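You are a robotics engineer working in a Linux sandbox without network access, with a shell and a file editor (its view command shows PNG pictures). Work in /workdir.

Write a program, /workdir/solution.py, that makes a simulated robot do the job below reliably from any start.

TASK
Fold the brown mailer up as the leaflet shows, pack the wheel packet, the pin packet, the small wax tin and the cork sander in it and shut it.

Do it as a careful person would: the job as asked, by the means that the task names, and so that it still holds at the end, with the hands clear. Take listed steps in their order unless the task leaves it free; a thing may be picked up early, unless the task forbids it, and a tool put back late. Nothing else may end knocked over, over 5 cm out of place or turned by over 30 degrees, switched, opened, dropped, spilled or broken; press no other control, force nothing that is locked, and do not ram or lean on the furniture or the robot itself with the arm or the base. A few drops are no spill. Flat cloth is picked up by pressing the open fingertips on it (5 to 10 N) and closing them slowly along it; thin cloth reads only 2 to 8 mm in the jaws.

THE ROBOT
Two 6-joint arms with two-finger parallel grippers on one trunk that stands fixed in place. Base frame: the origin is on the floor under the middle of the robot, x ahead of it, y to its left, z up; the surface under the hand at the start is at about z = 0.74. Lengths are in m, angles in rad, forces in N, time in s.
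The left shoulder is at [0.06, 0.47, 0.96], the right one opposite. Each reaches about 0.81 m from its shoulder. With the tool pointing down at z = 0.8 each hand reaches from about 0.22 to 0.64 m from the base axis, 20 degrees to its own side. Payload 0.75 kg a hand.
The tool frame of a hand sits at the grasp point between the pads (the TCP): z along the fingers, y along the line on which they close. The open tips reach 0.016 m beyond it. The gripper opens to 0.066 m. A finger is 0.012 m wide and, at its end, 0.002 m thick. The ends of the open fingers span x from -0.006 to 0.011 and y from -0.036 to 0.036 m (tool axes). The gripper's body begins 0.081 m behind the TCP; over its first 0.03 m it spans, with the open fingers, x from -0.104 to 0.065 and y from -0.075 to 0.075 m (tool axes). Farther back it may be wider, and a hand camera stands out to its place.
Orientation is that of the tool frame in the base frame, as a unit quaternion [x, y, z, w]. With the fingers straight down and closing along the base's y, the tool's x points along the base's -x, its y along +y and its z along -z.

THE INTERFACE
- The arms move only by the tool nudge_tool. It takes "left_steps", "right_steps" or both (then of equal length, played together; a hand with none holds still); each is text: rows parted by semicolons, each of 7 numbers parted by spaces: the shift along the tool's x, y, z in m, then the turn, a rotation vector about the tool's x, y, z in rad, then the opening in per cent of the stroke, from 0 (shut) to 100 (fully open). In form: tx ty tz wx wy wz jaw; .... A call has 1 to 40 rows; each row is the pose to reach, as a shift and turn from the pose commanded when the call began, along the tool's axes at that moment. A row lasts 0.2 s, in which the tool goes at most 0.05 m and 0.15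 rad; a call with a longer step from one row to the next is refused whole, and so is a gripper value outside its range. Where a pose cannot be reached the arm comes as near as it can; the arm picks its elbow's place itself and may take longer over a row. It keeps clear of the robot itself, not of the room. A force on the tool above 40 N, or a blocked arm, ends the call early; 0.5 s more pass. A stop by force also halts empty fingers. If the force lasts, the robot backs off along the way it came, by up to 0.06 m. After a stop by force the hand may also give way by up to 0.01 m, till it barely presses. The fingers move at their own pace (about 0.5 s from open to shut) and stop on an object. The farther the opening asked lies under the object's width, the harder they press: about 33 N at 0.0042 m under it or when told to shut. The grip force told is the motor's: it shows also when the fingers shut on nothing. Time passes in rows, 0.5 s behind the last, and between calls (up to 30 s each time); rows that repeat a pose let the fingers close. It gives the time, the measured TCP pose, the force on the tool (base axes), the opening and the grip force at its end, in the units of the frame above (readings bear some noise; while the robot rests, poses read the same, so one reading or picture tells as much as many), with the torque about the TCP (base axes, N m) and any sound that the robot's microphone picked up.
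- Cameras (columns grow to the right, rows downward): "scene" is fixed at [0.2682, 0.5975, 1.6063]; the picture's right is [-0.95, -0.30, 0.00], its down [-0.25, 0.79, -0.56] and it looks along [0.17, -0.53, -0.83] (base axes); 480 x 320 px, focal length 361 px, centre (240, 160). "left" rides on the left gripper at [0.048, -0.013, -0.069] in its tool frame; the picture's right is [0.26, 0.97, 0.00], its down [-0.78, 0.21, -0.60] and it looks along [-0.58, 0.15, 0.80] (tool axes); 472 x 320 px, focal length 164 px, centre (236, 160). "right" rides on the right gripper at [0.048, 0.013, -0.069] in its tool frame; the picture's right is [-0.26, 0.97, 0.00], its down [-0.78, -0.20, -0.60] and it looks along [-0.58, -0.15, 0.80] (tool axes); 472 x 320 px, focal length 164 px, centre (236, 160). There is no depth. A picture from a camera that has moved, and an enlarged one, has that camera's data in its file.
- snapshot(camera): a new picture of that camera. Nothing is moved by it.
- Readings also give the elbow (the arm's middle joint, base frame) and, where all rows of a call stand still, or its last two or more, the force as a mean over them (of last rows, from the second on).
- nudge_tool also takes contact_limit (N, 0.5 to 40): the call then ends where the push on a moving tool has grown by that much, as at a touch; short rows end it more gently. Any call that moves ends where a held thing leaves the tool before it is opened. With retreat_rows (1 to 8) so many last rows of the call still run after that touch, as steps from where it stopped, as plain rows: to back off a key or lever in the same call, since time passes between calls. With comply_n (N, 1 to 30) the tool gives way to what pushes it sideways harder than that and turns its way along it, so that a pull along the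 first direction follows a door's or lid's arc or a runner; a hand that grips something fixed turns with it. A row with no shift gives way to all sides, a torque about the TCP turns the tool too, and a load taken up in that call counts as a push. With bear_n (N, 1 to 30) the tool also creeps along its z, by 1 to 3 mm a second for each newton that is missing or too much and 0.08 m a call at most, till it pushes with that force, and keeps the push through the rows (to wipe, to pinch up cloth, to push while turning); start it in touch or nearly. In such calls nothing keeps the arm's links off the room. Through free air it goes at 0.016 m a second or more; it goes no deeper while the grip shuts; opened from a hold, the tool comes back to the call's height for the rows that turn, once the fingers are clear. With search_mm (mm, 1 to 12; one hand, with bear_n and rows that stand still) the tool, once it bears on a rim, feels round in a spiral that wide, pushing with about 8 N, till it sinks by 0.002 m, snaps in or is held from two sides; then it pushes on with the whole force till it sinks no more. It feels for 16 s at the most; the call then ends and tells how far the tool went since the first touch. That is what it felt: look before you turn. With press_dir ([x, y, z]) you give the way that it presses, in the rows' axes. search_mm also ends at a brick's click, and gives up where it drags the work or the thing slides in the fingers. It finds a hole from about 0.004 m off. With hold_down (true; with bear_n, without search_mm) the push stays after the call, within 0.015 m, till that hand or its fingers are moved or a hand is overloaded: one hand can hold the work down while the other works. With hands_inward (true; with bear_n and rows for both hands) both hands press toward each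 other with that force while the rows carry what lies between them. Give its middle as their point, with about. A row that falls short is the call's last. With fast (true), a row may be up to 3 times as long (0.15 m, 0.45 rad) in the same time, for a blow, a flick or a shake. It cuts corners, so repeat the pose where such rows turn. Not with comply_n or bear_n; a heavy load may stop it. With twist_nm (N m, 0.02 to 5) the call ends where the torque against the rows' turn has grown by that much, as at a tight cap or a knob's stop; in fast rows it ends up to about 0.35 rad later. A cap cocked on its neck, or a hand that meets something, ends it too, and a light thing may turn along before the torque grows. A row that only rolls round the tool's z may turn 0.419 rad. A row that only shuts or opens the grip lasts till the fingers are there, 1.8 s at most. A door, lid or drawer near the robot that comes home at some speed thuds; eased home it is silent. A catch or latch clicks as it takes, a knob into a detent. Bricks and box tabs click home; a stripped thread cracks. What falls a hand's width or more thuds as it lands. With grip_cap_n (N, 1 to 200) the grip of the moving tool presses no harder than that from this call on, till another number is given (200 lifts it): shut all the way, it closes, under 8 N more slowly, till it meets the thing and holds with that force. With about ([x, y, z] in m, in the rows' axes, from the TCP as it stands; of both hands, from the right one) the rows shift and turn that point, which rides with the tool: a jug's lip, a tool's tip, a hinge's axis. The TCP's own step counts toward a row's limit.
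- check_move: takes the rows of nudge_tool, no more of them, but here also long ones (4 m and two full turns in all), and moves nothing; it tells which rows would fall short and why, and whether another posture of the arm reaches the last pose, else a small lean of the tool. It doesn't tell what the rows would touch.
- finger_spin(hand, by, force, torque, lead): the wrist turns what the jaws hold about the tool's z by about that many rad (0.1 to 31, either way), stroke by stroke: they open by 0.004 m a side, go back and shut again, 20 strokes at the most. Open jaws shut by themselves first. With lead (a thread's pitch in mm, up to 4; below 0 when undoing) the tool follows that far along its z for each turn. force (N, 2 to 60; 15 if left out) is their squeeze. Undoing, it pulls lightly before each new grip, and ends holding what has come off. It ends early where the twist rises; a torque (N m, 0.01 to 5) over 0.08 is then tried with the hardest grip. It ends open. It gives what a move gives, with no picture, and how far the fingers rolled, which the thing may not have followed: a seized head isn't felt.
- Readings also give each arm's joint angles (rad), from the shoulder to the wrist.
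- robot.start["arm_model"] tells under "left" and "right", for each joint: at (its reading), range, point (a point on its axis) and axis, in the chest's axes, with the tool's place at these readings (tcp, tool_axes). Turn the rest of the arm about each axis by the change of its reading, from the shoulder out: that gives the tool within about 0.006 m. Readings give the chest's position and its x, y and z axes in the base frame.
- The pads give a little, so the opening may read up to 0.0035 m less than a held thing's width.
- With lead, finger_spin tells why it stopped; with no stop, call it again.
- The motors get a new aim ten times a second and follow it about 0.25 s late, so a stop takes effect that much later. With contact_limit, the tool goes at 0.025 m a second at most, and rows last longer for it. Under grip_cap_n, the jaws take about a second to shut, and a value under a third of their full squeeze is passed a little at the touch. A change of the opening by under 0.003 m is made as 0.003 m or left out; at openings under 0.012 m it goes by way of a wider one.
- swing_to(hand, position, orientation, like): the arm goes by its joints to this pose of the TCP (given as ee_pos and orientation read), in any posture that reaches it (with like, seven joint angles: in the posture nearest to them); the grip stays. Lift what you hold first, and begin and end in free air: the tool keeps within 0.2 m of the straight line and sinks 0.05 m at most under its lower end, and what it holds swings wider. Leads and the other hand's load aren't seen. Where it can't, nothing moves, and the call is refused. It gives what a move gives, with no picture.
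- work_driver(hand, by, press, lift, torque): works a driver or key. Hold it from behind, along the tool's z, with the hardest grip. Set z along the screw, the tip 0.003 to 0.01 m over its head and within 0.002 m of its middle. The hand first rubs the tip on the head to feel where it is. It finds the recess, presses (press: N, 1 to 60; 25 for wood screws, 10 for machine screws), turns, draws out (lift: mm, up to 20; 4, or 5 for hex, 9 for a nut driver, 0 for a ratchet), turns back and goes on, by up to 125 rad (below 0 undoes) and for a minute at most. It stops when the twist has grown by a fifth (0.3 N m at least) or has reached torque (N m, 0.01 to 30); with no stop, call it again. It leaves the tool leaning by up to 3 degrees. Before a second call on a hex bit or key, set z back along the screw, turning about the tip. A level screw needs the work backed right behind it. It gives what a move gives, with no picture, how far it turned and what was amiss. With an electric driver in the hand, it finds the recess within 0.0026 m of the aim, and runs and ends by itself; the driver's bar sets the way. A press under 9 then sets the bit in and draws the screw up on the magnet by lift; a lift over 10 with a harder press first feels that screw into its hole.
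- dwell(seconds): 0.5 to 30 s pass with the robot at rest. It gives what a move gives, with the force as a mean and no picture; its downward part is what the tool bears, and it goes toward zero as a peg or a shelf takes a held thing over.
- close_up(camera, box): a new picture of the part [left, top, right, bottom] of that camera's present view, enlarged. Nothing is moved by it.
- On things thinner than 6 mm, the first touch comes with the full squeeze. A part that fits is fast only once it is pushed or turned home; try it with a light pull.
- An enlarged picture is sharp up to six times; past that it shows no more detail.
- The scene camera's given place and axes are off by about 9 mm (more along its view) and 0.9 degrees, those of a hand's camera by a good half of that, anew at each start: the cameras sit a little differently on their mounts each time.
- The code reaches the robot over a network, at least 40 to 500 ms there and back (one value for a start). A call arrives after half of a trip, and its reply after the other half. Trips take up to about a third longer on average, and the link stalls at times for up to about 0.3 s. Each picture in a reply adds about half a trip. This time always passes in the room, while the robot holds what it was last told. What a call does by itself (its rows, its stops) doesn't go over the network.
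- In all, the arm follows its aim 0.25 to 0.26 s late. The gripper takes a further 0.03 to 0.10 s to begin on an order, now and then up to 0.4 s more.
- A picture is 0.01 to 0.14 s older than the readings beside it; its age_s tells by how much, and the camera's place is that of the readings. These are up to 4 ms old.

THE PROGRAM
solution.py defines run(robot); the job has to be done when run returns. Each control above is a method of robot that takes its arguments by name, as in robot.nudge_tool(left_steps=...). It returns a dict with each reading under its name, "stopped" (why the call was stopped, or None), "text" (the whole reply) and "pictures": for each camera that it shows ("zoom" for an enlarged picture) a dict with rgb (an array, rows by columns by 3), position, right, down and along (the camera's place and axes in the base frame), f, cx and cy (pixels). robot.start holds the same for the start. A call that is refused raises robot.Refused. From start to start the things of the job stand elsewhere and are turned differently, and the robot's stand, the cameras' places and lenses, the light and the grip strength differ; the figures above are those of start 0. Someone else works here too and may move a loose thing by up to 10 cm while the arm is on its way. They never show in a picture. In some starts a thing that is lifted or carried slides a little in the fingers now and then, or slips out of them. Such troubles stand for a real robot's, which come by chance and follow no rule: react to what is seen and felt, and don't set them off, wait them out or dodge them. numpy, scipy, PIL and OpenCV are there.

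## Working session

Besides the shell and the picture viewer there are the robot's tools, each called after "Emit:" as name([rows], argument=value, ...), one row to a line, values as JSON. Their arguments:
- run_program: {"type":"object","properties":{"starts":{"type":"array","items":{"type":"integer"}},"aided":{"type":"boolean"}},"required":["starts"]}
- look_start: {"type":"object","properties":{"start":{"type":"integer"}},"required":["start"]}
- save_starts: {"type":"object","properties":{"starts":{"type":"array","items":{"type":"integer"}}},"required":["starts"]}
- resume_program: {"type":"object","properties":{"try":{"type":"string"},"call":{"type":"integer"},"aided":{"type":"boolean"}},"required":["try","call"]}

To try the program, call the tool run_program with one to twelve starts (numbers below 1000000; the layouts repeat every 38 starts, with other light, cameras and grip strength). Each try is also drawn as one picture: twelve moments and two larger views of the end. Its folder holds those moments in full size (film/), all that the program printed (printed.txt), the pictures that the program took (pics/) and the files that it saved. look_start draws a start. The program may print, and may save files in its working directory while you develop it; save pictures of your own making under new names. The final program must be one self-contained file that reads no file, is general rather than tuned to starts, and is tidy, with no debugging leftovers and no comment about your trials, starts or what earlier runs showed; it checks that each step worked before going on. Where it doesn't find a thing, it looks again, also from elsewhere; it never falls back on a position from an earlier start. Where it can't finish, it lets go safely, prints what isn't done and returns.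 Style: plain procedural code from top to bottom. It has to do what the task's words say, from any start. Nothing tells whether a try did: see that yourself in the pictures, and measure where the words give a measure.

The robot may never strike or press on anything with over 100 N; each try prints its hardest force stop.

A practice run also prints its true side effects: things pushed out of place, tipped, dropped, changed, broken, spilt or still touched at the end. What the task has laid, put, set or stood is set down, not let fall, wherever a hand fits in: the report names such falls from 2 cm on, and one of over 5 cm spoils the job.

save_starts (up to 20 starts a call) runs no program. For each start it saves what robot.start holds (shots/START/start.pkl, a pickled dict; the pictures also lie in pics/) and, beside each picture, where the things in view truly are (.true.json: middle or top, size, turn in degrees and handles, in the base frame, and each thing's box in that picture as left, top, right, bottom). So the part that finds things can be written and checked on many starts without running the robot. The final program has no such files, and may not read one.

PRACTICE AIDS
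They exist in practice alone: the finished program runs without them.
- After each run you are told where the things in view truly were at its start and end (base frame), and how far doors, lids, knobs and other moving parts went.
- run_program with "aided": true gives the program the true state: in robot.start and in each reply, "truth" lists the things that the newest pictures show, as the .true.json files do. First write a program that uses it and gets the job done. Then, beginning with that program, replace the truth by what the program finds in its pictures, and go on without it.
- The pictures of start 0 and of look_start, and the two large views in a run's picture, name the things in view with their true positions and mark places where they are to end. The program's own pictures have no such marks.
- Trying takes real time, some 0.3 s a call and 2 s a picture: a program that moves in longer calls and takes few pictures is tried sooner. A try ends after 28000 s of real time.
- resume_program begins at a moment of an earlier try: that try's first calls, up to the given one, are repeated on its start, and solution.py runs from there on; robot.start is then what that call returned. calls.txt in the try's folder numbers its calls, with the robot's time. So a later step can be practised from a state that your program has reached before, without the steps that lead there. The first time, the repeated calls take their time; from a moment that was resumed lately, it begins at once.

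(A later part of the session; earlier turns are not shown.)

```bash
cd /workdir; cat src/head.py src/kin.py src/arm.py src/model.py
```

```text
"""Fold the roll-end mailer, pack the four goods in it and shut it.

Both arms are first calibrated on the flat blank. From then on a model of the mailer is fitted to the left hand's
pictures after each move. The left hand folds; the right one holds the mailer down and fetches the goods.
"""
import cv2
import numpy as np
from scipy.ndimage import map_coordinates
from scipy.spatial import cKDTree
from scipy.spatial.transform import Rotation as Rot

UP = np.array([0, 0, 1.0])
S = {}  # what is known of the robot


class Trouble(Exception):
    pass


def unit(v):
    v = np.asarray(v, float)
    return v / np.linalg.norm(v)


def rotv(v):
    return cv2.Rodrigues(np.asarray(v, float).reshape(3, 1))[0]


def yawed(degrees):
    return rotv(UP * np.radians(degrees))


def turn_of(R):
    return Rot.from_matrix(R).as_rotvec()


def frame(z, y):
    """Tool axes with the fingers along z, closing as nearly as may be along y."""
    z = unit(z)
    y = unit(np.asarray(y, float) - z * np.dot(y, z))
    return np.column_stack([np.cross(y, z), y, z])


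def leaning(way, tilt):
    """The direction that is tilted from straight down toward a level way."""
    return unit(np.asarray(way) * [1, 1, 0]) * np.sin(np.radians(tilt)) - UP * np.cos(np.radians(tilt))


def stages(table, n):
    """The rows of a table from its second on, with n steps from each to the next."""
    table = np.array(table, float)
    return [a + (b - a) * k / n for a, b in zip(table, table[1:]) for k in range(1, n + 1)]


# ---------------------------------------------------------------- the arms



SIDE = {'left': 1, 'right': -1}
UPPER, FORE, HAND, BEND = 0.3059, 0.2999, 0.1999, 0.1962


def shoulder(h):
    return np.array([0.06, 0.47 * SIDE[h], 0.96])


def joints(h, p, R):
    """Joint angles (six) for a TCP pose, or None when the wrist is out of reach."""
    w = p - HAND * R[:, 2] - shoulder(h)
    d = np.linalg.norm(w)
    if not 0.1 < d < UPPER + FORE - 0.001:
        return None
    az = np.arctan2(w[1], w[0])
    line = np.arctan2(np.hypot(w[0], w[1]), w[2])
    upper = line - np.arccos((UPPER ** 2 + d * d - FORE ** 2) / (2 * UPPER * d))
    fore = line + np.arccos((FORE ** 2 + d * d - UPPER ** 2) / (2 * FORE * d))
    M = (rotv([0, 0, az]) @ rotv([0, fore, 0])).T @ R
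    roll, pitch, spin = np.arctan2(M[1, 2], M[0, 2]), np.arccos(np.clip(M[2, 2], -1, 1)), np.arctan2(M[2, 1], -M[2, 0])
    k = -SIDE[h]
    return np.array([k * az, upper - BEND, fore - upper + BEND, k * roll, pitch, k * spin])


def pose_of(h, q):
    k = -SIDE[h]
    A = rotv([0, 0, k * q[0]])
    F = A @ rotv([0, q[1] + q[2], 0])
    R = F @ rotv([0, 0, k * q[3]]) @ rotv([0, q[4], 0]) @ rotv([0, 0, k * q[5]])
    return shoulder(h) + UPPER * (A @ rotv([0, q[1] + BEND, 0]))[:, 2] + FORE * F[:, 2] + HAND * R[:, 2], R


def jacobian(h, q):
    """Rows: TCP shift and turn (base axes) for a turn of each joint."""
    p, R = pose_of(h, q)
    J = np.zeros((6, 6))
    for j in range(6):
        p1, R1 = pose_of(h, q + 1e-6 * np.eye(6)[j])
        M = R1 @ R.T
        J[:, j] = np.r_[p1 - p, M[2, 1], M[0, 2], M[1, 0]] / 1e-6
    return J


def weight(q):
    """Gravity's moment on the shoulder, in kg m."""
    return 0.741 * np.sin(q[1] + BEND) + 0.453 * np.sin(q[1] + q[2]) + 0.09 * np.sin(q[1] + q[2] + q[4] * np.cos(q[3]))


TIP = np.array([0.0025, 0, 0.016])
STIFF = np.array([250.0, 265, 227, 30, 100, 30])
STROKE = 0.066


def note_readings(reply):
    for h in SIDE:
        if h + '_ee_pos' in reply:
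            a = S[h]
            a['p'] = np.array(reply[h + '_ee_pos'])
            a['R'] = Rot.from_quat(reply[h + '_orientation']).as_matrix()
            a['q'] = np.delete(reply[h + '_joint angles'], 2)
            a['q'][:3] += np.linalg.lstsq(jacobian(h, a['q'])[:3, :3], a['p'] - pose_of(h, a['q'])[0], rcond=0.05)[0]
            a['f'] = np.array(reply.get(h + '_mean force', reply[h + '_ft_force']))
            a['gap'] = reply[h + '_finger_gap']
    return reply


def call(name, **args):
    try:
        reply = getattr(S['robot'], name)(**args)
    except S['robot'].Refused as refusal:
        raise Trouble('%s was refused: %s' % (name, refusal))
    S['clicks'] += sum(row.count('click') for row in reply['text'].split('\n') if row.startswith('heard'))
    return note_readings(reply)


def tip_pose(h, q):
    """Where the fingertips truly are at these joint readings."""
    p, R = pose_of(h, q + S[h]['off'])
    return p + R @ TIP, R


def tip(h):
    return tip_pose(h, S[h]['q'])[0]


def finger(h, way):
    """The tip of the finger that lies toward this way."""
    P, R = tip_pose(h, S[h]['q'])
    return P + R[:, 1] * np.sign(R[:, 1] @ way) * S[h]['gap'] / 2


def aim(h):
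    return tip_pose(h, S[h]['want'])


def reading_for(h, P, R):
    q = joints(h, P - R @ TIP, R)
    return None if q is None else q - S[h]['off']


def easy(h, P, R):
    """Whether the arm takes this pose well inside its joints' ranges."""
    q = reading_for(h, P, R)
    return q is not None and 0.3 < q[4] < 2.1 and abs(q[3]) < 2.7 and abs(q[5]) < 2.9 and q[1] < 1.15 and 0.4 < q[2] < 2.68


def handy(h, P, z, y):
    """Tool axes along z and y, turned the way round that twists the wrist less."""
    ways = [frame(z, y), frame(z, -y)]
    twists = [reading_for(h, P, R) for R in ways]
    return ways[int(np.argmin([9 if q is None else abs(q[5]) for q in twists]))]


def lag(h, q, way):
    """How far the command must lead each joint as it moves this way (-1 to 1) against its friction."""
    load, trim = weight(q), S[h]['trim']
    friction = np.array([0.003, 0.003 + 0.019 * load, 0.007, 0.003, 0.005, 0.003])
    return way * friction + np.array([0, -0.026 * load, -0.004, 0, 0, 0]) + np.where(way > 0, trim[0], trim[1]) * np.abs(way)


def forget_aim(h):
    a = S[h]
    a['cmd'], a['want'], a['way'] = (a['p'], a['R']), a['q'].copy(), np.zeros(6)


def settle(h):
    """Command the pose that the arm reads, so that the command is known again."""
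    p, R = S[h]['p'], S[h]['R']
    call('swing_to', hand=h, position=p.tolist(), orientation=Rot.from_matrix(R).as_quat().tolist())
    S[h]['cmd'], S[h]['want'], S[h]['pressing'] = (p, R), S[h]['q'].copy(), False


def line(h, points, step=0.03, turn=0.1):
    """Joint rows that take the fingertips straight through points, each (place, axes, opening in mm)."""
    p, R = aim(h)
    rows = []
    for p1, R1, jaw in points:
        w = turn_of(R.T @ R1)
        n = max(1, int(np.ceil(max(np.linalg.norm(p1 - p) / step, np.linalg.norm(w) / turn) - 1e-6)))
        for k in range(1, n + 1):
            q = reading_for(h, p + (p1 - p) * k / n, R @ rotv(w * k / n))
            if q is None:
                raise Trouble('the %s arm cannot reach %s' % (h, np.round(p1, 3)))
            rows.append((q, jaw))
        p, R = p1, R1
    return rows


def sweep(h, q0, q1):
    """Joint angles on the way from q0 to q1, all turning evenly."""
    n = int(max(np.abs(q1 - q0).max() / 0.1, np.abs((q1 - q0)[[1, 2, 4]].sum()) / 0.1,
                np.linalg.norm(pose_of(h, q1)[0] - pose_of(h, q0)[0]) / 0.035)) + 1
    return stages([q0, q1], n)


def percent(jaw):
    return np.clip(jaw / 10 / STROKE, 0, 100)


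def play(h, rows, push=0, learn=False, **options):
    """Play joint rows, pushing down with push newtons. Gives False if a held thing left the fingers on the way."""
    a = S[h]
    start, last, steps = a['q'], a['q'], [a['cmd']]
    for q, jaw in rows:
        a['way'] = np.clip(a['way'] + (q - last) / 0.0015, -1, 1)
        p1, R1 = pose_of(h, q + lag(h, q, a['way']) - (jacobian(h, q)[2] * push / STIFF if push else 0))
        (p, R), last = steps[-1][:2], q
        w = turn_of(R.T @ R1)
        n = int(max(np.linalg.norm(p1 - p) / 0.048, np.linalg.norm(w) / 0.145)) + 1
        steps += [(p + (p1 - p) * k / n, R @ rotv(w * k / n), jaw) for k in range(1, n + 1)]
    steps = steps[1:]
    while steps:
        p0, R0 = a['cmd']
        turns = [turn_of(R0.T @ R) for _, R, _ in steps[:40]]
        n = next((k for k, w in enumerate(turns) if np.linalg.norm(w) > 2.8), len(turns))
        text = ';'.join(' '.join('%.6f' % x for x in [*(R0.T @ (p - p0)), *w, percent(jaw)]) for (p, _, jaw), w in zip(steps[:n], turns))
        a['cmd'], a['jaw'], steps = steps[n - 1][:2], steps[n - 1][2], steps[n:]
        reply = call('nudge_tool', **{h + '_steps': text}, **options)
        if reply['stopped'] or 'out of reach' in reply['text']:
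            forget_aim(h)
            if 'left the tool' in str(reply['stopped']):
                return False
            raise Trouble(reply['stopped'] or 'a move of the %s arm fell short' % h)
    a['want'] = rows[-1][0]
    if learn:
        moved = (np.abs(a['way']) > 0.99) & ((a['q'] - start) * a['way'] > 0.004)
        miss = np.clip(a['want'] - a['q'], -0.01, 0.01) * moved
        a['trim'] += 0.6 * np.array([miss * (a['way'] > 0), miss * (a['way'] < 0)])
    return True


def follow(h, points, step=0.03, turn=0.1, **options):
    """Play through the points, going on where the robot stops because the card leaves the fingers."""
    for _ in range(4):
        if play(h, line(h, points, step, turn), **options):
            return
        near = np.argmin([np.linalg.norm(p[0] - tip(h)) for p in points])
        points = points[min(near + 1, len(points) - 1):]


def go(h, P, R=None, jaw=None, **options):
    follow(h, [(P, aim(h)[1] if R is None else R, S[h]['jaw'] if jaw is None else jaw)], **options)


def away(h, shift):
    """Draw the hand off from what it touches."""
    go(h, aim(h)[0] + shift, step=0.015)
    if S[h]['pressing']:
        settle(h)


def bear(h, points, force, **options):
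    """Follow the points while pushing straight down with this force."""
    S[h]['pressing'] = True
    return play(h, line(h, points), bear_n=force, press_dir=(S[h]['cmd'][1].T @ -UP).tolist(), **options)


def land(h, P, force=4):
    """Lower the fingertips onto whatever lies at P until they press lightly."""
    go(h, P + UP * 0.018, step=0.015, learn=True)
    go(h, P + UP * 0.006, step=0.006, learn=True)
    free = S[h]['f'][2]
    for z in np.arange(0.0045, -0.012, -0.0015):
        go(h, P + UP * z)
        if S[h]['f'][2] - free > force:
            return
    raise Trouble('the %s hand felt nothing where the mailer should be' % h)


def grip(h, jaw, force=200):
    """Move only the fingers; gives the gap in mm at which they come to rest."""
    S[h]['jaw'] = jaw
    for _ in range(4):
        gap = S[h]['gap']
        call('nudge_tool', **{h + '_steps': '0 0 0 0 0 0 %.1f' % percent(jaw)}, grip_cap_n=force)
        if abs(S[h]['gap'] - gap) < 0.001 or abs(S[h]['gap'] - jaw / 1000) < 0.001:
            break
    return S[h]['gap'] * 1000


def begin(robot):
    S.update(robot=robot, clicks=0, edge=0.1)
    for h in SIDE:
        S[h] = dict(off=np.zeros(6), mount=np.zeros(6), way=np.zeros(6), trim=np.zeros((2, 6)), casts=[])
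    note_readings(robot.start)
    for h in SIDE:
        a, picture = S[h], robot.start['pictures'][h]
        a['lens'] = a['R'].T @ (picture['position'] - a['p'])
        a['ray'] = a['R'].T @ unit(picture['along'] - 0.36 * picture['down'])  # passes just clear of the fingers
    call('dwell', seconds=0.5)
    for h in SIDE:
        settle(h)
        S[h]['jaw'] = S[h]['gap'] * 1000


# ---------------------------------------------------------------- the mailer

# The blank, in mm: u to the right, v toward the lid. Each panel: parent, a point on its crease, crease direction, outline.
CARD = 3.0
TABLE = 0.74


def mirrored(half):
    return half + [(-u, v) for u, v in half[::-1]]


PANELS = {
    'base': (None, None, None, mirrored([(93.3, -56.5), (93.3, 56.5)])),
    'front': ('base', (0, -56.5), (-1, 0), mirrored([(4.2, -104.6), (8.8, -108.6), (11, -114.8), (89.9, -114.8), (89.9, -56.5)])),
    'back': ('base', (0, 56.5), (1, 0), mirrored([(89.9, 56.5), (89.9, 114.4)])),
    'lid': ('back', (0, 114.4), (1, 0), mirrored([(82.2, 114.4), (82.2, 224.6)])),
    'flap': ('lid', (0, 224.3), (1, 0), mirrored([(77.3, 224.6), (77.2, 254.2), (75.5, 262.9), (70.7, 270.4), (62.7, 275.2), (55, 276.7)])),
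}
EAR = [(89.9, 59.6), (137.8, 59.7), (141.8, 63.7), (141.8, 96.7), (117.6, 110.6), (89.9, 112.5)]
for tag, sign in (('R', 1), ('L', -1)):
    for name, parent, crease, outline in (
            ('outer', 'base', 93.3, [(93.3, -56.9), (99, -57.8), (151.3, -57.8), (151.3, 57.8), (99, 57.8), (93.3, 56.9)]),
            ('top', 'outer' + tag, 151.3, [(151.3, -53.7), (158, -53.5), (158, 53.5), (151.3, 53.7)]),
            ('inner', 'top' + tag, 158, [(158, -53.5), (213.5, -50.6), (213.5, 50.6), (158, 53.5)]),
            ('earF', 'front', 89.9, [(u, -v) for u, v in EAR[::-1]]),
            ('earB', 'back', 89.9, EAR),
            ('wing', 'lid', 81.9, [(82.2, 117.5), (91.2, 119), (98.8, 123), (106.5, 129.3), (114.6, 138.8), (123.3, 150.9),
                                   (130.4, 163.7), (130.4, 200.8), (82.2, 217.6)])):
        PANELS[name + tag] = (parent, (sign * crease, 0), (0, -sign), [(sign * u, v) for u, v in outline[::sign]])
CREASES = list(PANELS)[1:]
BOX = dict.fromkeys(['x', 'y', 'yaw'] + CREASES, 0.0)  # its place, heading and crease angles (degrees)
LOCKED = set()  # the creases that tabs hold square


def fold(angles):
    """Each panel's rotation and offset in the mailer's frame, for crease angles in degrees."""
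    out = {}
    for name, (parent, at, axis, _) in PANELS.items():
        if parent is None:
            out[name] = np.eye(3), np.zeros(3)
            continue
        R0, t0 = out[parent]
        c, s = np.cos(np.radians(angles.get(name, 0))), np.sin(np.radians(angles.get(name, 0)))
        x, y = axis
        R = np.array([[c + x * x * (1 - c), 0, y * s], [0, c + y * y * (1 - c), -x * s], [-y * s, x * s, c]])
        p = np.array([at[0], at[1], CARD / 2])
        out[name] = R0 @ R, t0 + R0 @ (p - R @ p)
    return out


def box_frame():
    return np.array([BOX['x'], BOX['y'], TABLE]), yawed(BOX['yaw'])


def W(u, v, z):
    """A point of the mailer's frame, given in mm, in the base frame."""
    c, B = box_frame()
    return c + B @ np.array([u, v, z]) / 1000


def D(u, v, z):
    return box_frame()[1] @ np.array([u, v, z], float)
```

```bash
cd /workdir; cat src/work.py
```

```text
# ---------------------------------------------------------------- handling the card

def named(panel, su):
    """The panel on the side su: -1 is the mailer's left, 1 its right."""
    return panel + ('R' if su > 0 else 'L')


def on_panel(panel, at, angles, off=0):
    """The point off mm beyond a panel's outer face."""
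    M, t = fold(angles)[panel]
    return W(*(M @ [*at, -off] + t))


def panel_pose(hold, angles, jaw=0):
    """The fingers on both faces of a panel; hold is its name, a place and a heading on it, and the hand's way round."""
    panel, at, heading, sign = hold
    M = fold(angles)[panel][0]
    return on_panel(panel, at, angles, -CARD / 2), frame(D(*(M @ unit([*heading, 0]))), sign * D(*M[:, 2])), jaw


def toward(azimuth, tilt, su):
    """Tool axes, camera on top, for fingers tilted toward an azimuth (0 inward from the side su, 90 toward the lid)."""
    way = D(-su * np.cos(np.radians(azimuth)), np.sin(np.radians(azimuth)), 0)
    return frame(leaning(way, tilt), np.cross(way, UP))


def approach(pose, out, rise=0.04):
    """Bring the left hand to a pose, the last stretch straight from out."""
    P, R, jaw = pose
    travel('left', P + out + UP * rise, R, jaw)
    go('left', P + out, step=0.015, learn=True)
    go('left', P, step=0.008)


def pinch(thickness):
    if abs(grip('left', 0) - thickness) > 0.6 * thickness:
        raise Trouble('the fingers missed the card')


def lead(points, **options):
    """Lead the card that the left hand grips."""
    if not play('left', line('left', points, **options)):
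        raise Trouble('the card slipped from the fingers')


def let_go(jaw, back=0.05):
    grip('left', jaw)
    away('left', -aim('left')[1][:, 2] * back)


def carry(x, y, yaw, **options):
    """Move the left hand so that the mailer slides with it to this place and heading."""
    (P, R), start = aim('left'), W(0, 0, 0)
    shift, turn = [x, y, TABLE] - start, (yaw - BOX['yaw'] + 180) % 360 - 180
    points = [(start + shift * s + yawed(turn * s) @ (P - start), yawed(turn * s) @ R, S['left']['jaw']) for s in np.arange(1, 9) / 8]
    held = play('left', line('left', points, 0.01, 0.05), **options)
    turn = np.degrees(turn_of(aim('left')[1] @ R.T)[2])
    BOX['x'], BOX['y'], _ = aim('left')[0] + yawed(turn) @ (start - P)
    BOX['yaw'] += turn
    if not held:
        raise Trouble('the mailer slipped from the fingers')


def stands_at(x, y, yaw, near=0.015, degrees=6):
    return np.hypot(BOX['x'] - x, BOX['y'] - y) < near and abs((BOX['yaw'] - yaw + 180) % 360 - 180) < degrees


def hold_down(su, at=(84, -14), jaw=50):
    """Pin the side su with the right hand's open fingertips: on its finished wall, or where it lies flat."""
    if S['right']['pressing']:
        return
    if BOX[named('outer', su)] > 45:
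        P, R = W(su * at[0], at[1], 60), toward(0, 45, su)
    else:
        P, jaw = W(su * 188, 0, CARD), 66
        out = P - shoulder('right')
        R = frame(leaning(out, np.interp(np.hypot(*out[:2]), [0.55, 0.64, 0.72], [5, 28, 47])), np.cross(UP, out))
    travel('left', W(-su * 130, -60, 170), aim('left')[1], S['left']['jaw'])
    travel('right', P + UP * 0.06 + D(su * 0.03, 0, 0), R, jaw)
    land('right', P)
    bear('right', [(*aim('right'), jaw)] * 6, 16, hold_down=True)
    look(su=-su)


# ---------------------------------------------------------------- front and back walls

def slide_blank(x):
    """Draw the flat blank to where the left arm has room round it: first aside, then square."""
    for _ in range(6):
        if stands_at(x, 0.33, -85, 0.025, 10):
            return
        P = W(-186, 0, CARD)
        travel('left', P + UP * 0.05, handy('left', P, -UP, D(0, 1, 0)), 66)
        land('left', P)
        S['left']['pressing'] = True
        aside = BOX['y'] < 0.29
        carry(x, 0.33, BOX['yaw'] if aside else -85, bear_n=6)
        away('left', UP * 0.06)
        look()
    raise Trouble('the blank would not slide into place')


def pinch_roll(ear, sv):
    """Raise a flat ear a little: one fingertip presses behind its crease, the other takes its edge, and the hand rolls."""
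    roll, squeeze, give = (34, 5, 7) if BOX[ear] < 8 else (40, 3, 10)
    inward, pivot = D(1, 0, 0), W(-81.8, sv * 80, CARD)
    R = handy('left', pivot, -UP, inward)

    def pose(angle, jaw=66):
        M = rotv(D(0, np.radians(angle), 0))
        return pivot - M @ inward * STROKE / 2, M @ R, jaw

    def heights(angle, force):
        bear('left', [pose(angle)] * 3, force)
        return finger('left', -inward)[2], finger('left', inward)[2]

    P, tilted, _ = pose(-5)
    travel('left', P + UP * 0.06, tilted, 66)
    grip('left', 66, squeeze)
    land('left', P + UP * 0.003)
    pivot += aim('left')[0] - P
    table, angle = heights(-5, 12)[0], 0.5
    outer, inner = heights(angle, 12)
    step = inner - table
    if step > 0.0015:
        for _ in range(4):
            miss = outer - inner + step - 0.0007  # the outer fingertip is to skim the table
            if abs(miss) < 0.00025:
                break
            angle -= 0.8 * np.degrees(miss / STROKE)
            outer, inner = heights(angle, 14)
        gap = grip('left', 43.6, squeeze)
        if gap > 47:
            bear('left', [pose(angle + (roll - angle) * (k / 36) ** 1.6, gap - give) for k in range(1, 37)], 10)
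            BOX[ear] += 12
            away('left', UP * 0.008)
            grip('left', 66)
            P, level, _ = pose(5)
            go('left', P + UP * 0.04, level, step=0.006)
    away('left', UP * 0.03)


def take_ear(hold, angles, jaw):
    P, R, _ = panel_pose(hold, angles)
    P[2] = max(P[2], TABLE + 0.009 + jaw / 2000 * abs(R[2, 1]))  # the lower finger must not skim the table
    approach((P, R, jaw), -unit(R[:, 2] * [1, 1, 0]) * 0.035, 0.05)
    pinch(CARD)


def bend(hold, wall, path):
    """Lead the gripped ear through pairs of angles, its wall's and its own."""
    for a, b in zip(path, path[1:]):
        steps = stages([a, b], int(np.abs(np.subtract(a, b)).max() / 4) + 1)
        lead([panel_pose(hold, {wall: w, hold[0]: e}) for w, e in steps])
        BOX[wall], BOX[hold[0]] = b


def crease_ear(wall, ear, sv, station):
    """Take the raised ear by its faces, set the blank straight by it, and crease it well."""
    hold, level = (ear, (-118, sv * 82), (1, 0), -1), BOX[wall]
    take_ear(hold, {wall: level, ear: 42}, 40)
    carry(*station)
    bend(hold, wall, [(level, 42), (level, 118), (level, 62)])
    let_go(24)
    BOX[ear] = 57


def lift_wall(wall, ear, sv, station):
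    """Lever the wall up by its ear, and far enough over that it stays upright."""
    hold, start = (ear, (-105, sv * 102.5), (0.86, -sv * 0.51), sv), (BOX[wall], BOX[ear])
    take_ear(hold, BOX, 22)
    path = [pair for pair in ((30, 40), (50, 20), (90, 0)) if pair[0] > start[0] + 5]
    bend(hold, wall, [start] + path[:-1])
    carry(*station)
    bend(hold, wall, [(BOX[wall], BOX[ear]), (90, 0), (125, -25), (145, -50)])
    P, R, _ = panel_pose(hold, {wall: 155, ear: -58})
    for k, force in enumerate((16, 22, 24)):  # dragged the way that the wall folds, the table's friction helps
        bear('left', [(P + D(0, -sv * 0.001 * (8 * k + i), 0), R, 0) for i in range(8)], force)
    settle('left')
    BOX['x'], BOX['y'], _ = W(0, -sv * 16, 0)
    bend(hold, wall, [(145, -50), (125, -25), (97, 0)])
    let_go(24, 0.07)
    BOX[wall] = 83


def raise_wall(wall, flat_station, half_station):
    sv, ear = (1, 'earB') if wall == 'back' else (-1, 'earF')
    enough = 87
    for _ in range(16):
        if BOX[wall] > enough:
            return
        if BOX[ear + 'L'] + 0.8 * BOX[wall] > 47 or BOX[wall] > 45:
            lift_wall(wall, ear + 'L', sv, half_station)
            enough -= 2.5
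            look(wall, ear + 'L', ear + 'R')
            continue
        if BOX[ear + 'L'] > 21:
            crease_ear(wall, ear + 'L', sv, flat_station)
        else:
            pinch_roll(ear + 'L', sv)
        look(ear + 'L')
    raise Trouble('the %s wall would not stand' % wall)


# ---------------------------------------------------------------- ears and side walls

def back_ear_pose(su, angle):
    """The shut fingertips behind the back ear."""
    ear = named('earB', su)
    P = on_panel(ear, (su * 130, 72), {'back': BOX['back'], ear: angle}, 4.5)
    return P, toward(np.interp(angle, [70, 160], [0, 65]), np.interp(angle, [30, 90], [44, 38]), su), 0


def front_ear_pose(su, angle):
    """One fingertip outside the front wall, the other outside its ear."""
    ear = named('earF', su)
    angles, off = {'front': BOX['front'], ear: angle}, 9 * np.cos(np.radians(angle / 2))
    a, b = on_panel('front', (su * 60, -95), angles, off), on_panel(ear, (su * 120, -95), angles, off)
    return (a + b) / 2, frame(leaning(D(0, 1, 0), np.interp(angle, [0, 120], [10, 0])), b - a), np.linalg.norm(a - b) * 1000


def fold_ears(su):
    back, front = named('earB', su), named('earF', su)
    for _ in range(4):
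        if min(BOX[back], BOX[front]) > 65:
            return
        hold_down(-su)
        if BOX[back] <= 65:
            start = min(BOX[back], 0) - 15
            approach(back_ear_pose(su, start), D(su * 0.05, -0.05 * np.tan(np.radians(start)), 0.04))
            follow('left', [back_ear_pose(su, e) for e in [*np.arange(start, 166, 5), *range(150, 69, -10)]])
            away('left', -aim('left')[1][:, 2] * 0.07)
            BOX[back] = 85
        if BOX[front] <= 65:
            start = min(BOX[front], 0) - 5
            approach(front_ear_pose(su, start), D(0, -0.012, 0), 0.06)
            follow('left', [front_ear_pose(su, e) for e in [*np.arange(start, 164, 4), *range(150, 69, -10)]])
            away('left', UP * 0.07)
            BOX[front] = 86
        look(back, front, su=su)
    raise Trouble('the ears would not stay in')


def tipped_pose(su, wall, angle, drop=0):
    """The grip on the front wall while the mailer is tipped over its crease on the side su."""
    P, R, _ = panel_pose(('front', (-su * 30, -100), (su * 0.64, 0.77), 1), {'front': wall})
    M, pivot = rotv(D(0, su * np.radians(angle), 0)), W(su * 93.3, 0, CARD / 2)
    return pivot + M @ (P - pivot) - UP * drop, M @ R, 0


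def start_side(su, station):
    """Tip the mailer onto its side, so that the table creases the outer wall and a finger gets under it."""
    outer = named('outer', su)
    for _ in range(4):
        if BOX[outer] > 20 and stands_at(*station):
            return
        park('right')
        look(su=su)
        wall = BOX['front']
        P, R, _ = tipped_pose(su, wall, 0)
        approach((P, R, 40), -R[:, 2] * 0.04)
        pinch(CARD)
        if BOX[outer] <= 20:
            lead([tipped_pose(su, wall, e, 0.002 * min(1, e / 20)) for e in range(4, 81, 4)])
            BOX[outer] = 35
            lead([tipped_pose(su, wall, e) for e in range(76, -1, -4)])
        lead([tipped_pose(su, 91, 0)])
        carry(*station)
        let_go(26)
        look(outer, su=su)
    raise Trouble('the outer wall would not rise')


def set_upright(su):
    """Bring the back wall upright by its ear, so that the ear lies low enough for the side wall to roll over it."""
    hold = named('earB', su), (su * 118, 97), (-su * 0.55, -0.83), -su
    P, R, _ = panel_pose(hold, BOX)
    approach((P, R, 30), -R[:, 2] * 0.04)
    pinch(CARD)
    bend(hold, 'back', [(BOX['back'], BOX[hold[0]]), (96, 88), (90, 88)])
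    let_go(24)


WRAP = [  # outer wall, top strip, inner wall; the hand's tilt and its lean toward the front; its place on the inner wall
    (22, 0, 0, 48, 15, 25, 42), (50, 2, 2, 48, 18, 28, 42), (75, 4, 4, 48, 22, 32, 42), (90, 14, 12, 46, 26, 36, 42),
    (90, 45, 12, 40, 32, 40, 42), (90, 65, 12, 32, 38, 42, 42), (90, 90, 15, 18, 42, 42, 40), (90, 90, 45, 2, 45, 42, 38)]


def astride(su, inner_tip, tilt, lean, gap, jaw):
    """The hand over the side wall with its inner fingertip at a place of the mailer's frame."""
    tilt, lean = np.radians([tilt, lean])
    y, z = np.array([-su * np.cos(tilt), 0, np.sin(tilt)]), np.array([-su * np.sin(tilt), np.tan(lean), -np.cos(tilt)])
    return W(*(inner_tip - y * gap / 2)), frame(D(*z), D(*y) * -su), jaw


def wrap_pose(su, outer, top, inner, tilt, lean, v, r):
    """One fingertip on the inner wall, the other finger behind the outer wall."""
    side = [named(panel, su) for panel in ('outer', 'top', 'inner')]
    curl = max(0, BOX[side[1]] + BOX[side[2]] - 12 - top - inner)  # left by an earlier roll
    outer = max(outer, BOX[side[0]] - 15)
    M, t = fold(dict(zip(side, (outer, top, inner + curl))))[side[2]]
    b = M @ [su * (158 + r), v, 0] + t
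    gap = (96 + 58 * np.cos(np.radians(outer)) - su * b[0]) / np.cos(np.radians(tilt)) + np.interp(inner, [12, 55], [10, 0])
    return astride(su, b, tilt, lean, np.clip(gap, 12, 66), np.clip(gap, 12, 66))


def squeeze_pose(su, tilt, lean, z, spare):
    """The fingers on both faces of the double wall, spare mm wider than it."""
    shut = 9 + max(0, (60 - z) * np.tan(np.radians(-tilt - 7.5)))
    return astride(su, np.array([su * 85.5, 42, z]), tilt, lean, shut - spare, shut + spare)


def roll_side(su):
    """Raise the outer wall and roll the inner wall over the ears."""
    approach(wrap_pose(su, *WRAP[0]), D(su * 0.035, 0, 0.015), 0.06)
    follow('left', [wrap_pose(su, *row) for row in stages(WRAP, 5)])
    BOX.update({named('outer', su): 90, named('top', su): 80, named('inner', su): 100})


def squeeze_side(su, force):
    """Squeeze the double wall shut, so tilted that the inner finger lifts the tabs over the base, and bear it down."""
    follow('left', [squeeze_pose(su, -11, 45, 25, 15)], 0.004, 0.04)
    grip('left', S['left']['jaw'], force)
    follow('left', [squeeze_pose(su, -11, 45, 25 + (15 - spare) / 4, spare) for spare in range(14, -5, -1)])
    grip('left', 0, force)
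    follow('left', [(*squeeze_pose(su, tilt, 50 + tilt / 2, 28, 0)[:2], 0) for tilt in range(-10, 1)])
    for push in (10, 16, 22):
        bear('left', [(*aim('left'), 0)] * 6, push)
    grip('left', 24)
    away('left', UP * 0.07 - aim('left')[1][:, 2] * 0.03)


def press_tabs(su, v):
    P = W(su * 89, v, 62)
    travel('left', P + UP * 0.05, handy('left', P, leaning(D(0, 1, 0), 5 + max(0, v + 30)), D(0, 1, 0)), 0)
    land('left', P)
    for force in (12, 22):
        bear('left', [(*aim('left'), 0)] * 8, force)
    away('left', UP * 0.06)


def finish_side(su, station):
    """Roll the side wall over and press it until both tabs have clicked into the base."""
    outer, inner = named('outer', su), named('inner', su)
    clicks, presses = S.setdefault(named('clicks', su), S['clicks']), 0
    for _ in range(10):
        if BOX[outer] > 80 and presses and S['clicks'] >= clicks + 2:
            LOCKED.update(['front', 'back'], [named(panel, su) for panel in ('outer', 'top', 'inner', 'earF', 'earB')])
            BOX.update(dict.fromkeys(LOCKED, 89.5))
            return
        if BOX[outer] <= 80 and not stands_at(*station, 0.025, 9):
            start_side(su, station)
        hold_down(-su)
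        if BOX[outer] <= 80:
            if BOX['back'] < 82:
                set_upright(su)
            roll_side(su)
            squeeze_side(su, 20)
        elif presses % 3 == 2:
            approach(squeeze_pose(su, 0, 45, 28, 40), UP * 0.05, 0.02)
            squeeze_side(su, 30)
            presses += 1
        else:
            press_tabs(su, -30 + 25 * (presses % 3))
            presses += 1
        look(outer, inner, su=su)
    raise Trouble('the tabs would not click home')


def move_mailer(su, *stations):
    """Slide the mailer through the stations by its finished wall on the side su."""
    for _ in range(4):
        if stands_at(*stations[-1]):
            return
        park('right')
        look(su=su)
        approach((W(su * 90, -18, 34), frame(leaning(D(0, 1, 0), 6), D(1, 0, 0)), 36), UP * 0.04)
        pinch(9)
        for station in stations:
            if station is stations[-1] or not stands_at(*stations[-1], 1, 100):
                carry(*station)
        grip('left', 36)
        away('left', UP * 0.07)
        look(su=su)
    raise Trouble('the mailer would not slide into place')
```

```bash
cd /workdir; cat src/roam.py src/pack.py
```

```text
# ---------------------------------------------------------------- moving about and looking

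def face_points():
    """Points spread over every panel, with the panel's number."""
    rows = []
    for k, outline in enumerate(OUTLINES):
        low, high = outline.min(0), outline.max(0)
        rows += [(k, u, v, CARD / 2) for u in np.arange(low[0] + 6, high[0], 10) for v in np.arange(low[1] + 6, high[1], 10)
                 if cv2.pointPolygonTest(np.float32(outline[:, :2]), (u, v), False) > 0]
    rows = np.array(rows)
    return np.r_[rows[:, 0].astype(int), RIM_PANEL], np.r_[rows[:, 1:], RIM]


FACE_PANEL, FACE = face_points()


def balls(h, q, jaw):
    """The middles and radii of balls that enclose the hand and the forearm."""
    parts = [(0, s * (jaw / 2 + y), -z, r) for s in (1, -1) for y, z, r in ((2, 4, 5), (5, 16, 10), (9, 33, 15), (13, 53, 20), (16, 75, 25))]
    parts += [(0, y, -102, 21) for y in (-60, -30, 0, 30, 60)]
    parts += [(50, -13 * SIDE[h], -99, 21), (-10, 0, -132, 32), (-52, 0, -134, 28), (-90, 0, -134, 30), (0, 0, -175, 40), (0, 0, -216, 42)]
    parts = np.array(parts) / 1000
    P, R = tip_pose(h, q)
    X = P + parts[:, :3] @ R.T
    elbow = shoulder(h) + UPPER * (rotv(UP * -SIDE[h] * q[0]) @ rotv([0, q[1] + BEND, 0]))[:, 2]
    return np.r_[X, np.linspace(X[-1], elbow, 6)[1:]], np.r_[parts[:, 3], [0.045] * 5]


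def surroundings(h, but=None):
    """What an arm has to keep clear of: the mailer and the goods as points, and the other arm as balls."""
    M, t = (np.array(part)[FACE_PANEL] for part in zip(*placed()))
    points = [np.einsum('nij,nj->ni', M, FACE) + t]
    for name, (place, yaw) in THINGS.items():
        if name != but:
            face = np.stack(np.meshgrid(*[np.linspace(-0.5, 0.5, 7)] * 2, [0]), -1).reshape(-1, 3) * GOODS[name] / 1000
            points.append(place + face @ yawed(yaw).T)
    other = 'right' if h == 'left' else 'left'
    return cKDTree(np.vstack(points)), balls(other, S[other]['q'], S[other]['jaw'])


def room(h, q, jaw, around):
    """The least distance of the arm from the mailer, the goods, the other arm, the table, the robot's stand and the leaflet."""
    tree, (others, radii) = around
    X, r = balls(h, q, jaw)
    height = X[:, 2] - TABLE
    gaps = [tree.query(X)[0], (np.linalg.norm(X[:, None] - others, axis=2) - radii).min(1) - 0.02, height,
            np.maximum(X[:, 0] - 0.18, X[:, 2] - 0.835), 0.61 - X[:, 0] + 0.3 * height]
    return (np.min(gaps, axis=0) - r).min()


def upright(R):
    axis = np.cross(R[:, 2], -UP)
    return rotv(axis / (np.linalg.norm(axis) + 1e-9) * np.arccos(np.clip(-R[2, 2], -1, 1))) @ R


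def travel(h, P, R, jaw):
    """Take the hand through free air to a pose, by the first of some ways that keeps clear of everything."""
    start, goal = S[h]['want'], reading_for(h, P, R)
    if goal is None:
        raise Trouble('the %s arm cannot reach %s' % (h, np.round(P, 3)))
    around, wide = surroundings(h), max(jaw, S[h]['jaw'])
    need = [min(0.025, room(h, q, wide, around) - 0.002) for q in (start, goal)]

    def stops(P, R):
        yield None
        for rise, axes in ((0.04, R), (0.09, upright(R)), (0.17, upright(R))):
            for aside in (0, D(0, -0.07, 0), unit((P - W(0, 30, 0)) * [1, 1, 0]) * 0.07):
                if easy(h, P + UP * rise + aside, axes):
                    yield reading_for(h, P + UP * rise + aside, axes)

    ways = [[start] + [q for q in (a, b) if q is not None] + [goal] for a in stops(*aim(h)) for b in stops(P, R)]
    ways.sort(key=lambda way: np.linalg.norm(np.diff(way, axis=0) * [3, 3, 3, 1, 1, 0.5], axis=1).sum() + 0.1 * len(way))
    best, ends = (-9, None), [aim(h)[0], P]
    for way in ways:
        rows, spare = [q for a, b in zip(way, way[1:]) for q in sweep(h, a, b) + [b]], 9
        for q in rows:
            asked = min(0.025, *[n + 0.25 * np.linalg.norm(tip_pose(h, q)[0] - end) for n, end in zip(need, ends)])
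            spare = min(spare, room(h, q, wide, around) - asked)
            if spare < best[0]:
                break
        if spare > best[0]:
            best = spare, rows
        if spare > 0:
            break
    if not play(h, [(q, jaw) for q in best[1][:-1]], learn=True):
        travel(h, P, R, jaw)


def park(h):
    """Lift the hand off, if it holds the mailer down, and take it out of the other's way."""
    if S[h]['pressing']:
        away(h, UP * 0.04)
    P = np.array([0.33, 0.58, 0.98]) if h == 'left' else np.array([0.35, -0.35, 0.95])
    if np.linalg.norm(aim(h)[0] - P) > 0.02:
        travel(h, P, frame(-UP, np.cross(UP, P - shoulder(h))), S[h]['jaw'])


def snapshot(h):
    call('dwell', seconds=0.5)
    return as_view(h, call('snapshot', camera=h)['pictures'][h])


def gaze(h, target, way, tilt, distance, spins=range(-150, 151, 30)):
    """A view of the target, looking as nearly as the arm can along the level way; a list of one, or none."""
    a, options = S[h], []
    for aside, steeper, farther in np.ndindex(5, 3, 2):
        d = leaning(yawed(20 * (aside - 2)) @ way, tilt - 10 * steeper)
        for spin in spins:
            R = frame(d, np.cross(UP, target - shoulder(h))) @ yawed(spin * SIDE[h]) @ frame(a['ray'], [0, 1, 0]).T
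            P = target - d * (distance + 0.05 * farther) + R @ (TIP - a['lens'])
            if easy(h, P, R):
                q = reading_for(h, P, R)
                options.append((abs(aside - 2) + steeper + farther + 0.3 * np.abs(q - a['want']).max(), q))
    around = surroundings(h)
    for _, q in sorted(options, key=lambda option: option[0]):
        if room(h, q, 66, around) > 0.03:
            travel(h, *tip_pose(h, q), 66)
            return [snapshot(h)]
    return []


def fits(views, share):
    seen, wrong = agreement(views)
    return seen > 40 * len(views) and wrong < share * seen


ROUND = {  # azimuth from the arm's own direction, tilt, distance and spin of the views that calibrate each arm
    'left': [(-30, 40, 0.38, -150), (-30, 40, 0.38, 90), (0, 17, 0.42, 0), (-120, 40, 0.26, -150), (90, 40, 0.26, -30),
             (-60, 40, 0.32, -60), (0, 40, 0.26, 60), (120, 20, 0.26, 90), (-90, 40, 0.26, 60), (60, 40, 0.26, -120)],
    'right': [(30, 40, 0.32, 30), (-30, 40, 0.26, -30), (0, 40, 0.38, -120), (-60, 40, 0.38, -150), (0, 40, 0.38, 150), (30, 20, 0.38, 150)]}


def survey(h, target, some):
    return [view for azimuth, tilt, distance, spin in some
            for view in gaze(h, target, yawed(azimuth * SIDE[h]) @ (target - shoulder(h)), tilt, distance, [spin])]


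def table_edge(views):
    """How far ahead the table surely begins."""
    for x in np.arange(0.16, 0.32, 0.005):
        if bare(views, np.linspace([x, -0.3, TABLE], [x, 0.6, TABLE], 90)).mean() > 0.3:
            break
    return x + 0.008


def calibrate():
    """Find the flat blank, and from it the errors of the joints' readings and of the cameras' mounts."""
    place = [(BOX, 'x', 0.05), (BOX, 'y', 0.05), (BOX, 'yaw', 10)]
    errors = {h: [(S[h]['off'], k, s) for k, s in enumerate((0.02, 0.012, 0.012, 0.07, 0.03, 0.05))]
              + [(S[h]['mount'], k, 0.007) for k in range(6)] for h in SIDE}
    for x, y in ((0.37, 0.2), (0.37, 0.3), (0.35, 0.1), (0.37, 0.2)):
        park('right')
        views, guesses = survey('left', np.array([x, y, TABLE]), ROUND['left'][:3]), []
        for yaw in range(-180, 180, 30):
            BOX.update(x=x, y=y, yaw=yaw)
            S['left']['off'][:] = S['left']['mount'][:] = 0
            climb(views, [(BOX, 'x', 0.06), (BOX, 'y', 0.06), (BOX, 'yaw', 12)], 3)
            refine(views, place + errors['left'][:6], (20, 12, 8, 5, 3))
            guesses.append((np.subtract(*agreement(views)), dict(BOX), S['left']['off'].copy()))
        score, box, S['left']['off'][:] = max(guesses, key=lambda guess: guess[0])
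        BOX.update(box)
        if score < 100:
            continue
        target = np.clip(W(0, 30, 0), [0.33, 0.14, 0], [0.40, 0.26, 1])
        views += survey('left', target, ROUND['left'][3:])
        refine(views, place + errors['left'], (16, 12, 8, 5, 3, 2))
        park('left')
        more = survey('right', target - [0, 0.1, 0], ROUND['right'])
        park('right')
        refine(more, errors['right'], (24, 24, 16, 12, 8, 5, 3, 2))
        refine(views + more, place + errors['left'] + errors['right'], (3, 2, 2, 2))
        if len(more) > 3 and sum(not fits([view], 0.3) for view in views + more) < 3:
            S['edge'] = table_edge(views + more)
            return
    raise Trouble('the flat mailer was not found')


def scan(views, name, expected):
    """Give a crease the angle that suits the views best; tells by how many pixels that beats quite other angles."""
    angles, scores = np.array([a for a in expected + np.arange(-120, 121, 6) if -70 < a < 130]), []
    for BOX[name] in angles:
        scores.append(overlap(views))
    best = np.argmax(scores - 0.4 * len(views) * np.abs(angles - expected))
    BOX[name] = angles[best]
    return scores[best] - np.max(scores, where=np.abs(angles - angles[best]) > 25, initial=-1e9)


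def fit_mailer(views, loose):
    """Fit the mailer's place and creases to the views; the loose creases may be far from what is expected."""
    expected = dict(BOX)
    place = [(BOX, 'x', 0.016), (BOX, 'y', 0.016), (BOX, 'yaw', 6)]
    free = [name for name in CREASES if name not in LOCKED]
    loose, walls = [name for name in loose if name in free], [name for name in ('front', 'back') if name in free and BOX[name] > 20]
    climb(views, place, 3)
    for _ in range(2):
        margins = [scan(views, name, expected[name]) for name in loose]
        climb(views, place + [(BOX, name, 6) for name in walls], 3)
    refine(views, place + [(BOX, name, 10 if name in loose else 2) for name in free])
    return fits(views, 0.15) and (len(views) > 2 or min(margins, default=99) > 60)


def look(*loose, su=-1):
    """Find the mailer anew, mainly from its side su, with the angles of the loose creases."""
    expected, views = dict(BOX), []
    distance = 0.33 if BOX['back'] > 30 and BOX['lid'] < 60 else 0.27
    for way, farther in (((0, 1), 0), ((-su, 0), 0), ((su, 0), 0), ((-su, 1), 0.1), ((su, 1), 0.1), ((-su, -1), 0.1)):
        views = views[-2:] + gaze('left', W(su * 40, 0, 20), D(*way, 0), 35, distance + farther)
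        for doubts in (loose, CREASES)[:len(views) - 1]:
            if fit_mailer(views, doubts):
                return
            BOX.update(expected)
    raise Trouble('the mailer was not found again')


# ---------------------------------------------------------------- packing

SPOTS = {  # where each thing goes in the mailer, and the tilt that keeps the hand off the lid
    'small wax tin': (34, 24, 28), 'pin packet': (-26, 27, 28), 'wheel packet': (-29.5, -18, 4), 'cork sander': (31.5, -17, 4)}


def bare_share(views, middle, radii):
    """How much of some rings round middle shows the bare table."""
    return bare(views, middle + np.array([(r * np.cos(a), r * np.sin(a), 0) for r in radii for a in np.arange(0, 6.28, 0.2)])).mean()


def in_mailer(place):
    u, v, _ = (place - W(0, 4, 0)) @ box_frame()[1] * 1000
    return abs(u) < 71 and abs(v) < 43


def spot_thing(h, name, middle, radius, distance):
    """Look for a thing round middle from three sides; notes its place if it is there."""
    park('right' if h == 'left' else 'left')
    views = [view for turn in (0, 80, -80) for view in gaze(h, middle, yawed(turn) @ (middle - shoulder(h)), 20, distance)]
    if not views:
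        return False
    top = TABLE + GOODS[name][2] / 1000
    _, place, yaw = max((match_thing(views, name, np.array([*middle[:2], top + z]), radius, range(0, 180, 10), 2) for z in (0, BOARD)),
                        key=lambda match: match[0])
    place[2] = top + (CARD / 1000 if in_mailer(place) else 0 if bare_share(views, place, [0.04]) > 0.55 else BOARD)
    score, place, yaw = match_thing(views, name, place, 10, yaw + np.arange(-9, 10, 1.5), 1)
    rival = {'cork sander': 'small wax tin', 'small wax tin': 'cork sander'}.get(name)
    if score < 0.35 or rival and match_thing(views, rival, place, 14, range(0, 180, 10), 1)[0] > score:
        return False
    THINGS[name] = place, yaw
    return True


def find_thing(name):
    """Look where the thing was last, or else all over the table."""
    for wide in (None, (0.4, -0.13), (0.38, 0.15), (0.4, -0.3), (0.38, 0.33), (0.4, -0.05)):
        if wide and not spot_thing('left' if wide[1] > 0.05 else 'right', name, np.array([*wide, TABLE]), 200, 0.32):
            continue
        if name in THINGS:
            place = THINGS.pop(name)[0]
            if spot_thing('left' if place[1] > 0.05 else 'right', name, place, 120, 0.23):
                return
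    raise Trouble('the %s was not found' % name)


def grip_point(name):
    return THINGS[name][0] - UP * (GOODS[name][2] - 9) / 1000


def route(h, name, R0, ahead, P1, R1, width):
    """The poses that carry a thing from where it lies by way of ahead to P1, or None if the arm can't do that."""
    P0, turn = grip_point(name), turn_of(R1 @ R0.T)
    start = np.array([*P0[:2], max(ahead[2], P0[2] + 0.02)])
    points = [(P0, R0)] + [(start + (ahead - start) * s, rotv(turn * s) @ R0) for s in np.linspace(0, 1, 25)] + [(P1, R1)]
    if not all(easy(h, *point) for point in points) or room(h, reading_for(h, P0, R0), min(66, width + 14), surroundings(h, name)) < 0.001:
        return None
    return [(*point, 0) for point in points]


def route_in(name):
    """How the left hand can put the thing into the mailer: gripped end to end, which will be along the mailer."""
    (u, v, tilt), (length, width, _) = SPOTS[name], GOODS[name]
    R1 = frame(leaning(D(0, 1, 0), tilt), D(1, 0, 0))
    turn = (THINGS[name][1] - BOX['yaw'] + 90) % 180 - 90
    for turn in (0, 40, -40, 80, -80) if length == width else (turn, turn - 180 * np.sign(turn)):
        points = route('left', name, yawed(turn) @ R1, W(u, min(v - 25 * (tilt > 10), 0), 82), W(u, v, CARD + 8.5), R1, length)
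        if points:
            return points, length
    return None


def route_over(name):
    """How the right hand can bring the thing to a bare place that the left hand reaches."""
    views = gaze('right', np.array([0.37, 0.1, TABLE]), np.array([0.5, 1, 0]), 30, 0.28)
    spots = [np.array([x, y, TABLE]) for y in (0.12, 0.14, 0.1, 0.16) for x in (0.35, 0.33, 0.37, 0.31, 0.39, 0.41)]
    spots = [spot for spot in spots if views and bare_share(views, spot, [0.015, 0.03, 0.045]) > 0.97]
    (length, width, _), yaw = GOODS[name], THINGS[name][1]
    for tilt in (10, 20, 0, 30):
        for closing in (90, -90, 0, 180):
            for spot in spots:
                for lean, heading in [(lean, BOX['yaw'] + k) for lean in (90, -90) for k in (0, 180, 30, 210, -30, 150)]:
                    R0 = frame(leaning(yawed(yaw + closing + lean)[:, 0], tilt), yawed(yaw + closing)[:, 0])
                    R1, across_it = yawed(heading - yaw) @ R0, width if closing % 180 else length
                    points = easy('right', spot, R1) and route('right', name, R0, spot + UP * 0.053, spot + UP * 0.0085, R1, across_it)
                    if points:
                        return points, across_it
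    raise Trouble('the %s is out of reach' % name)


def move_thing(h, name, points, width):
    """Pick the thing up, carry it through the points and set it down. Gives False if it wasn't there or slipped."""
    (place, yaw), (P, R, _) = THINGS[name], points[0]
    park('right' if h == 'left' else 'left')
    travel(h, P - R[:, 2] * 0.05, R, min(66, width + 20))
    score, seen, _ = match_thing([snapshot(h)], name, place, 30, yaw + np.arange(-6, 7, 3), 1)
    if score < 0.2 or np.linalg.norm(seen - place) > 0.007:
        return False
    go(h, P - R[:, 2] * 0.02, step=0.015, learn=True)
    go(h, P, jaw=min(66, width + 14), step=0.008)
    held = abs(grip(h, 0, 18) - width + 1.5) < 4
    if held:
        held = play(h, line(h, points[1:-1], 0.02)) and play(h, line(h, points[-1:], 0.008)) and abs(S[h]['gap'] * 1000 - width + 1.5) < 4
    P1, R1 = aim(h)
    THINGS[name] = np.array([*P1[:2], points[-1][0][2] + 0.009]), yaw + np.degrees(turn_of(R1 @ R.T)[2])
    grip(h, min(66, width + 6), 18)
    away(h, -R1[:, 2] * 0.08)
    return held


def pack(name):
    for _ in range(9):
        find_thing(name)
        if in_mailer(THINGS[name][0]):
            return
        if not route_in(name):
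            move_thing('right', name, *route_over(name))
            continue
        move_thing('left', name, *route_in(name))
        look()
    raise Trouble('the %s would not go in' % name)
```

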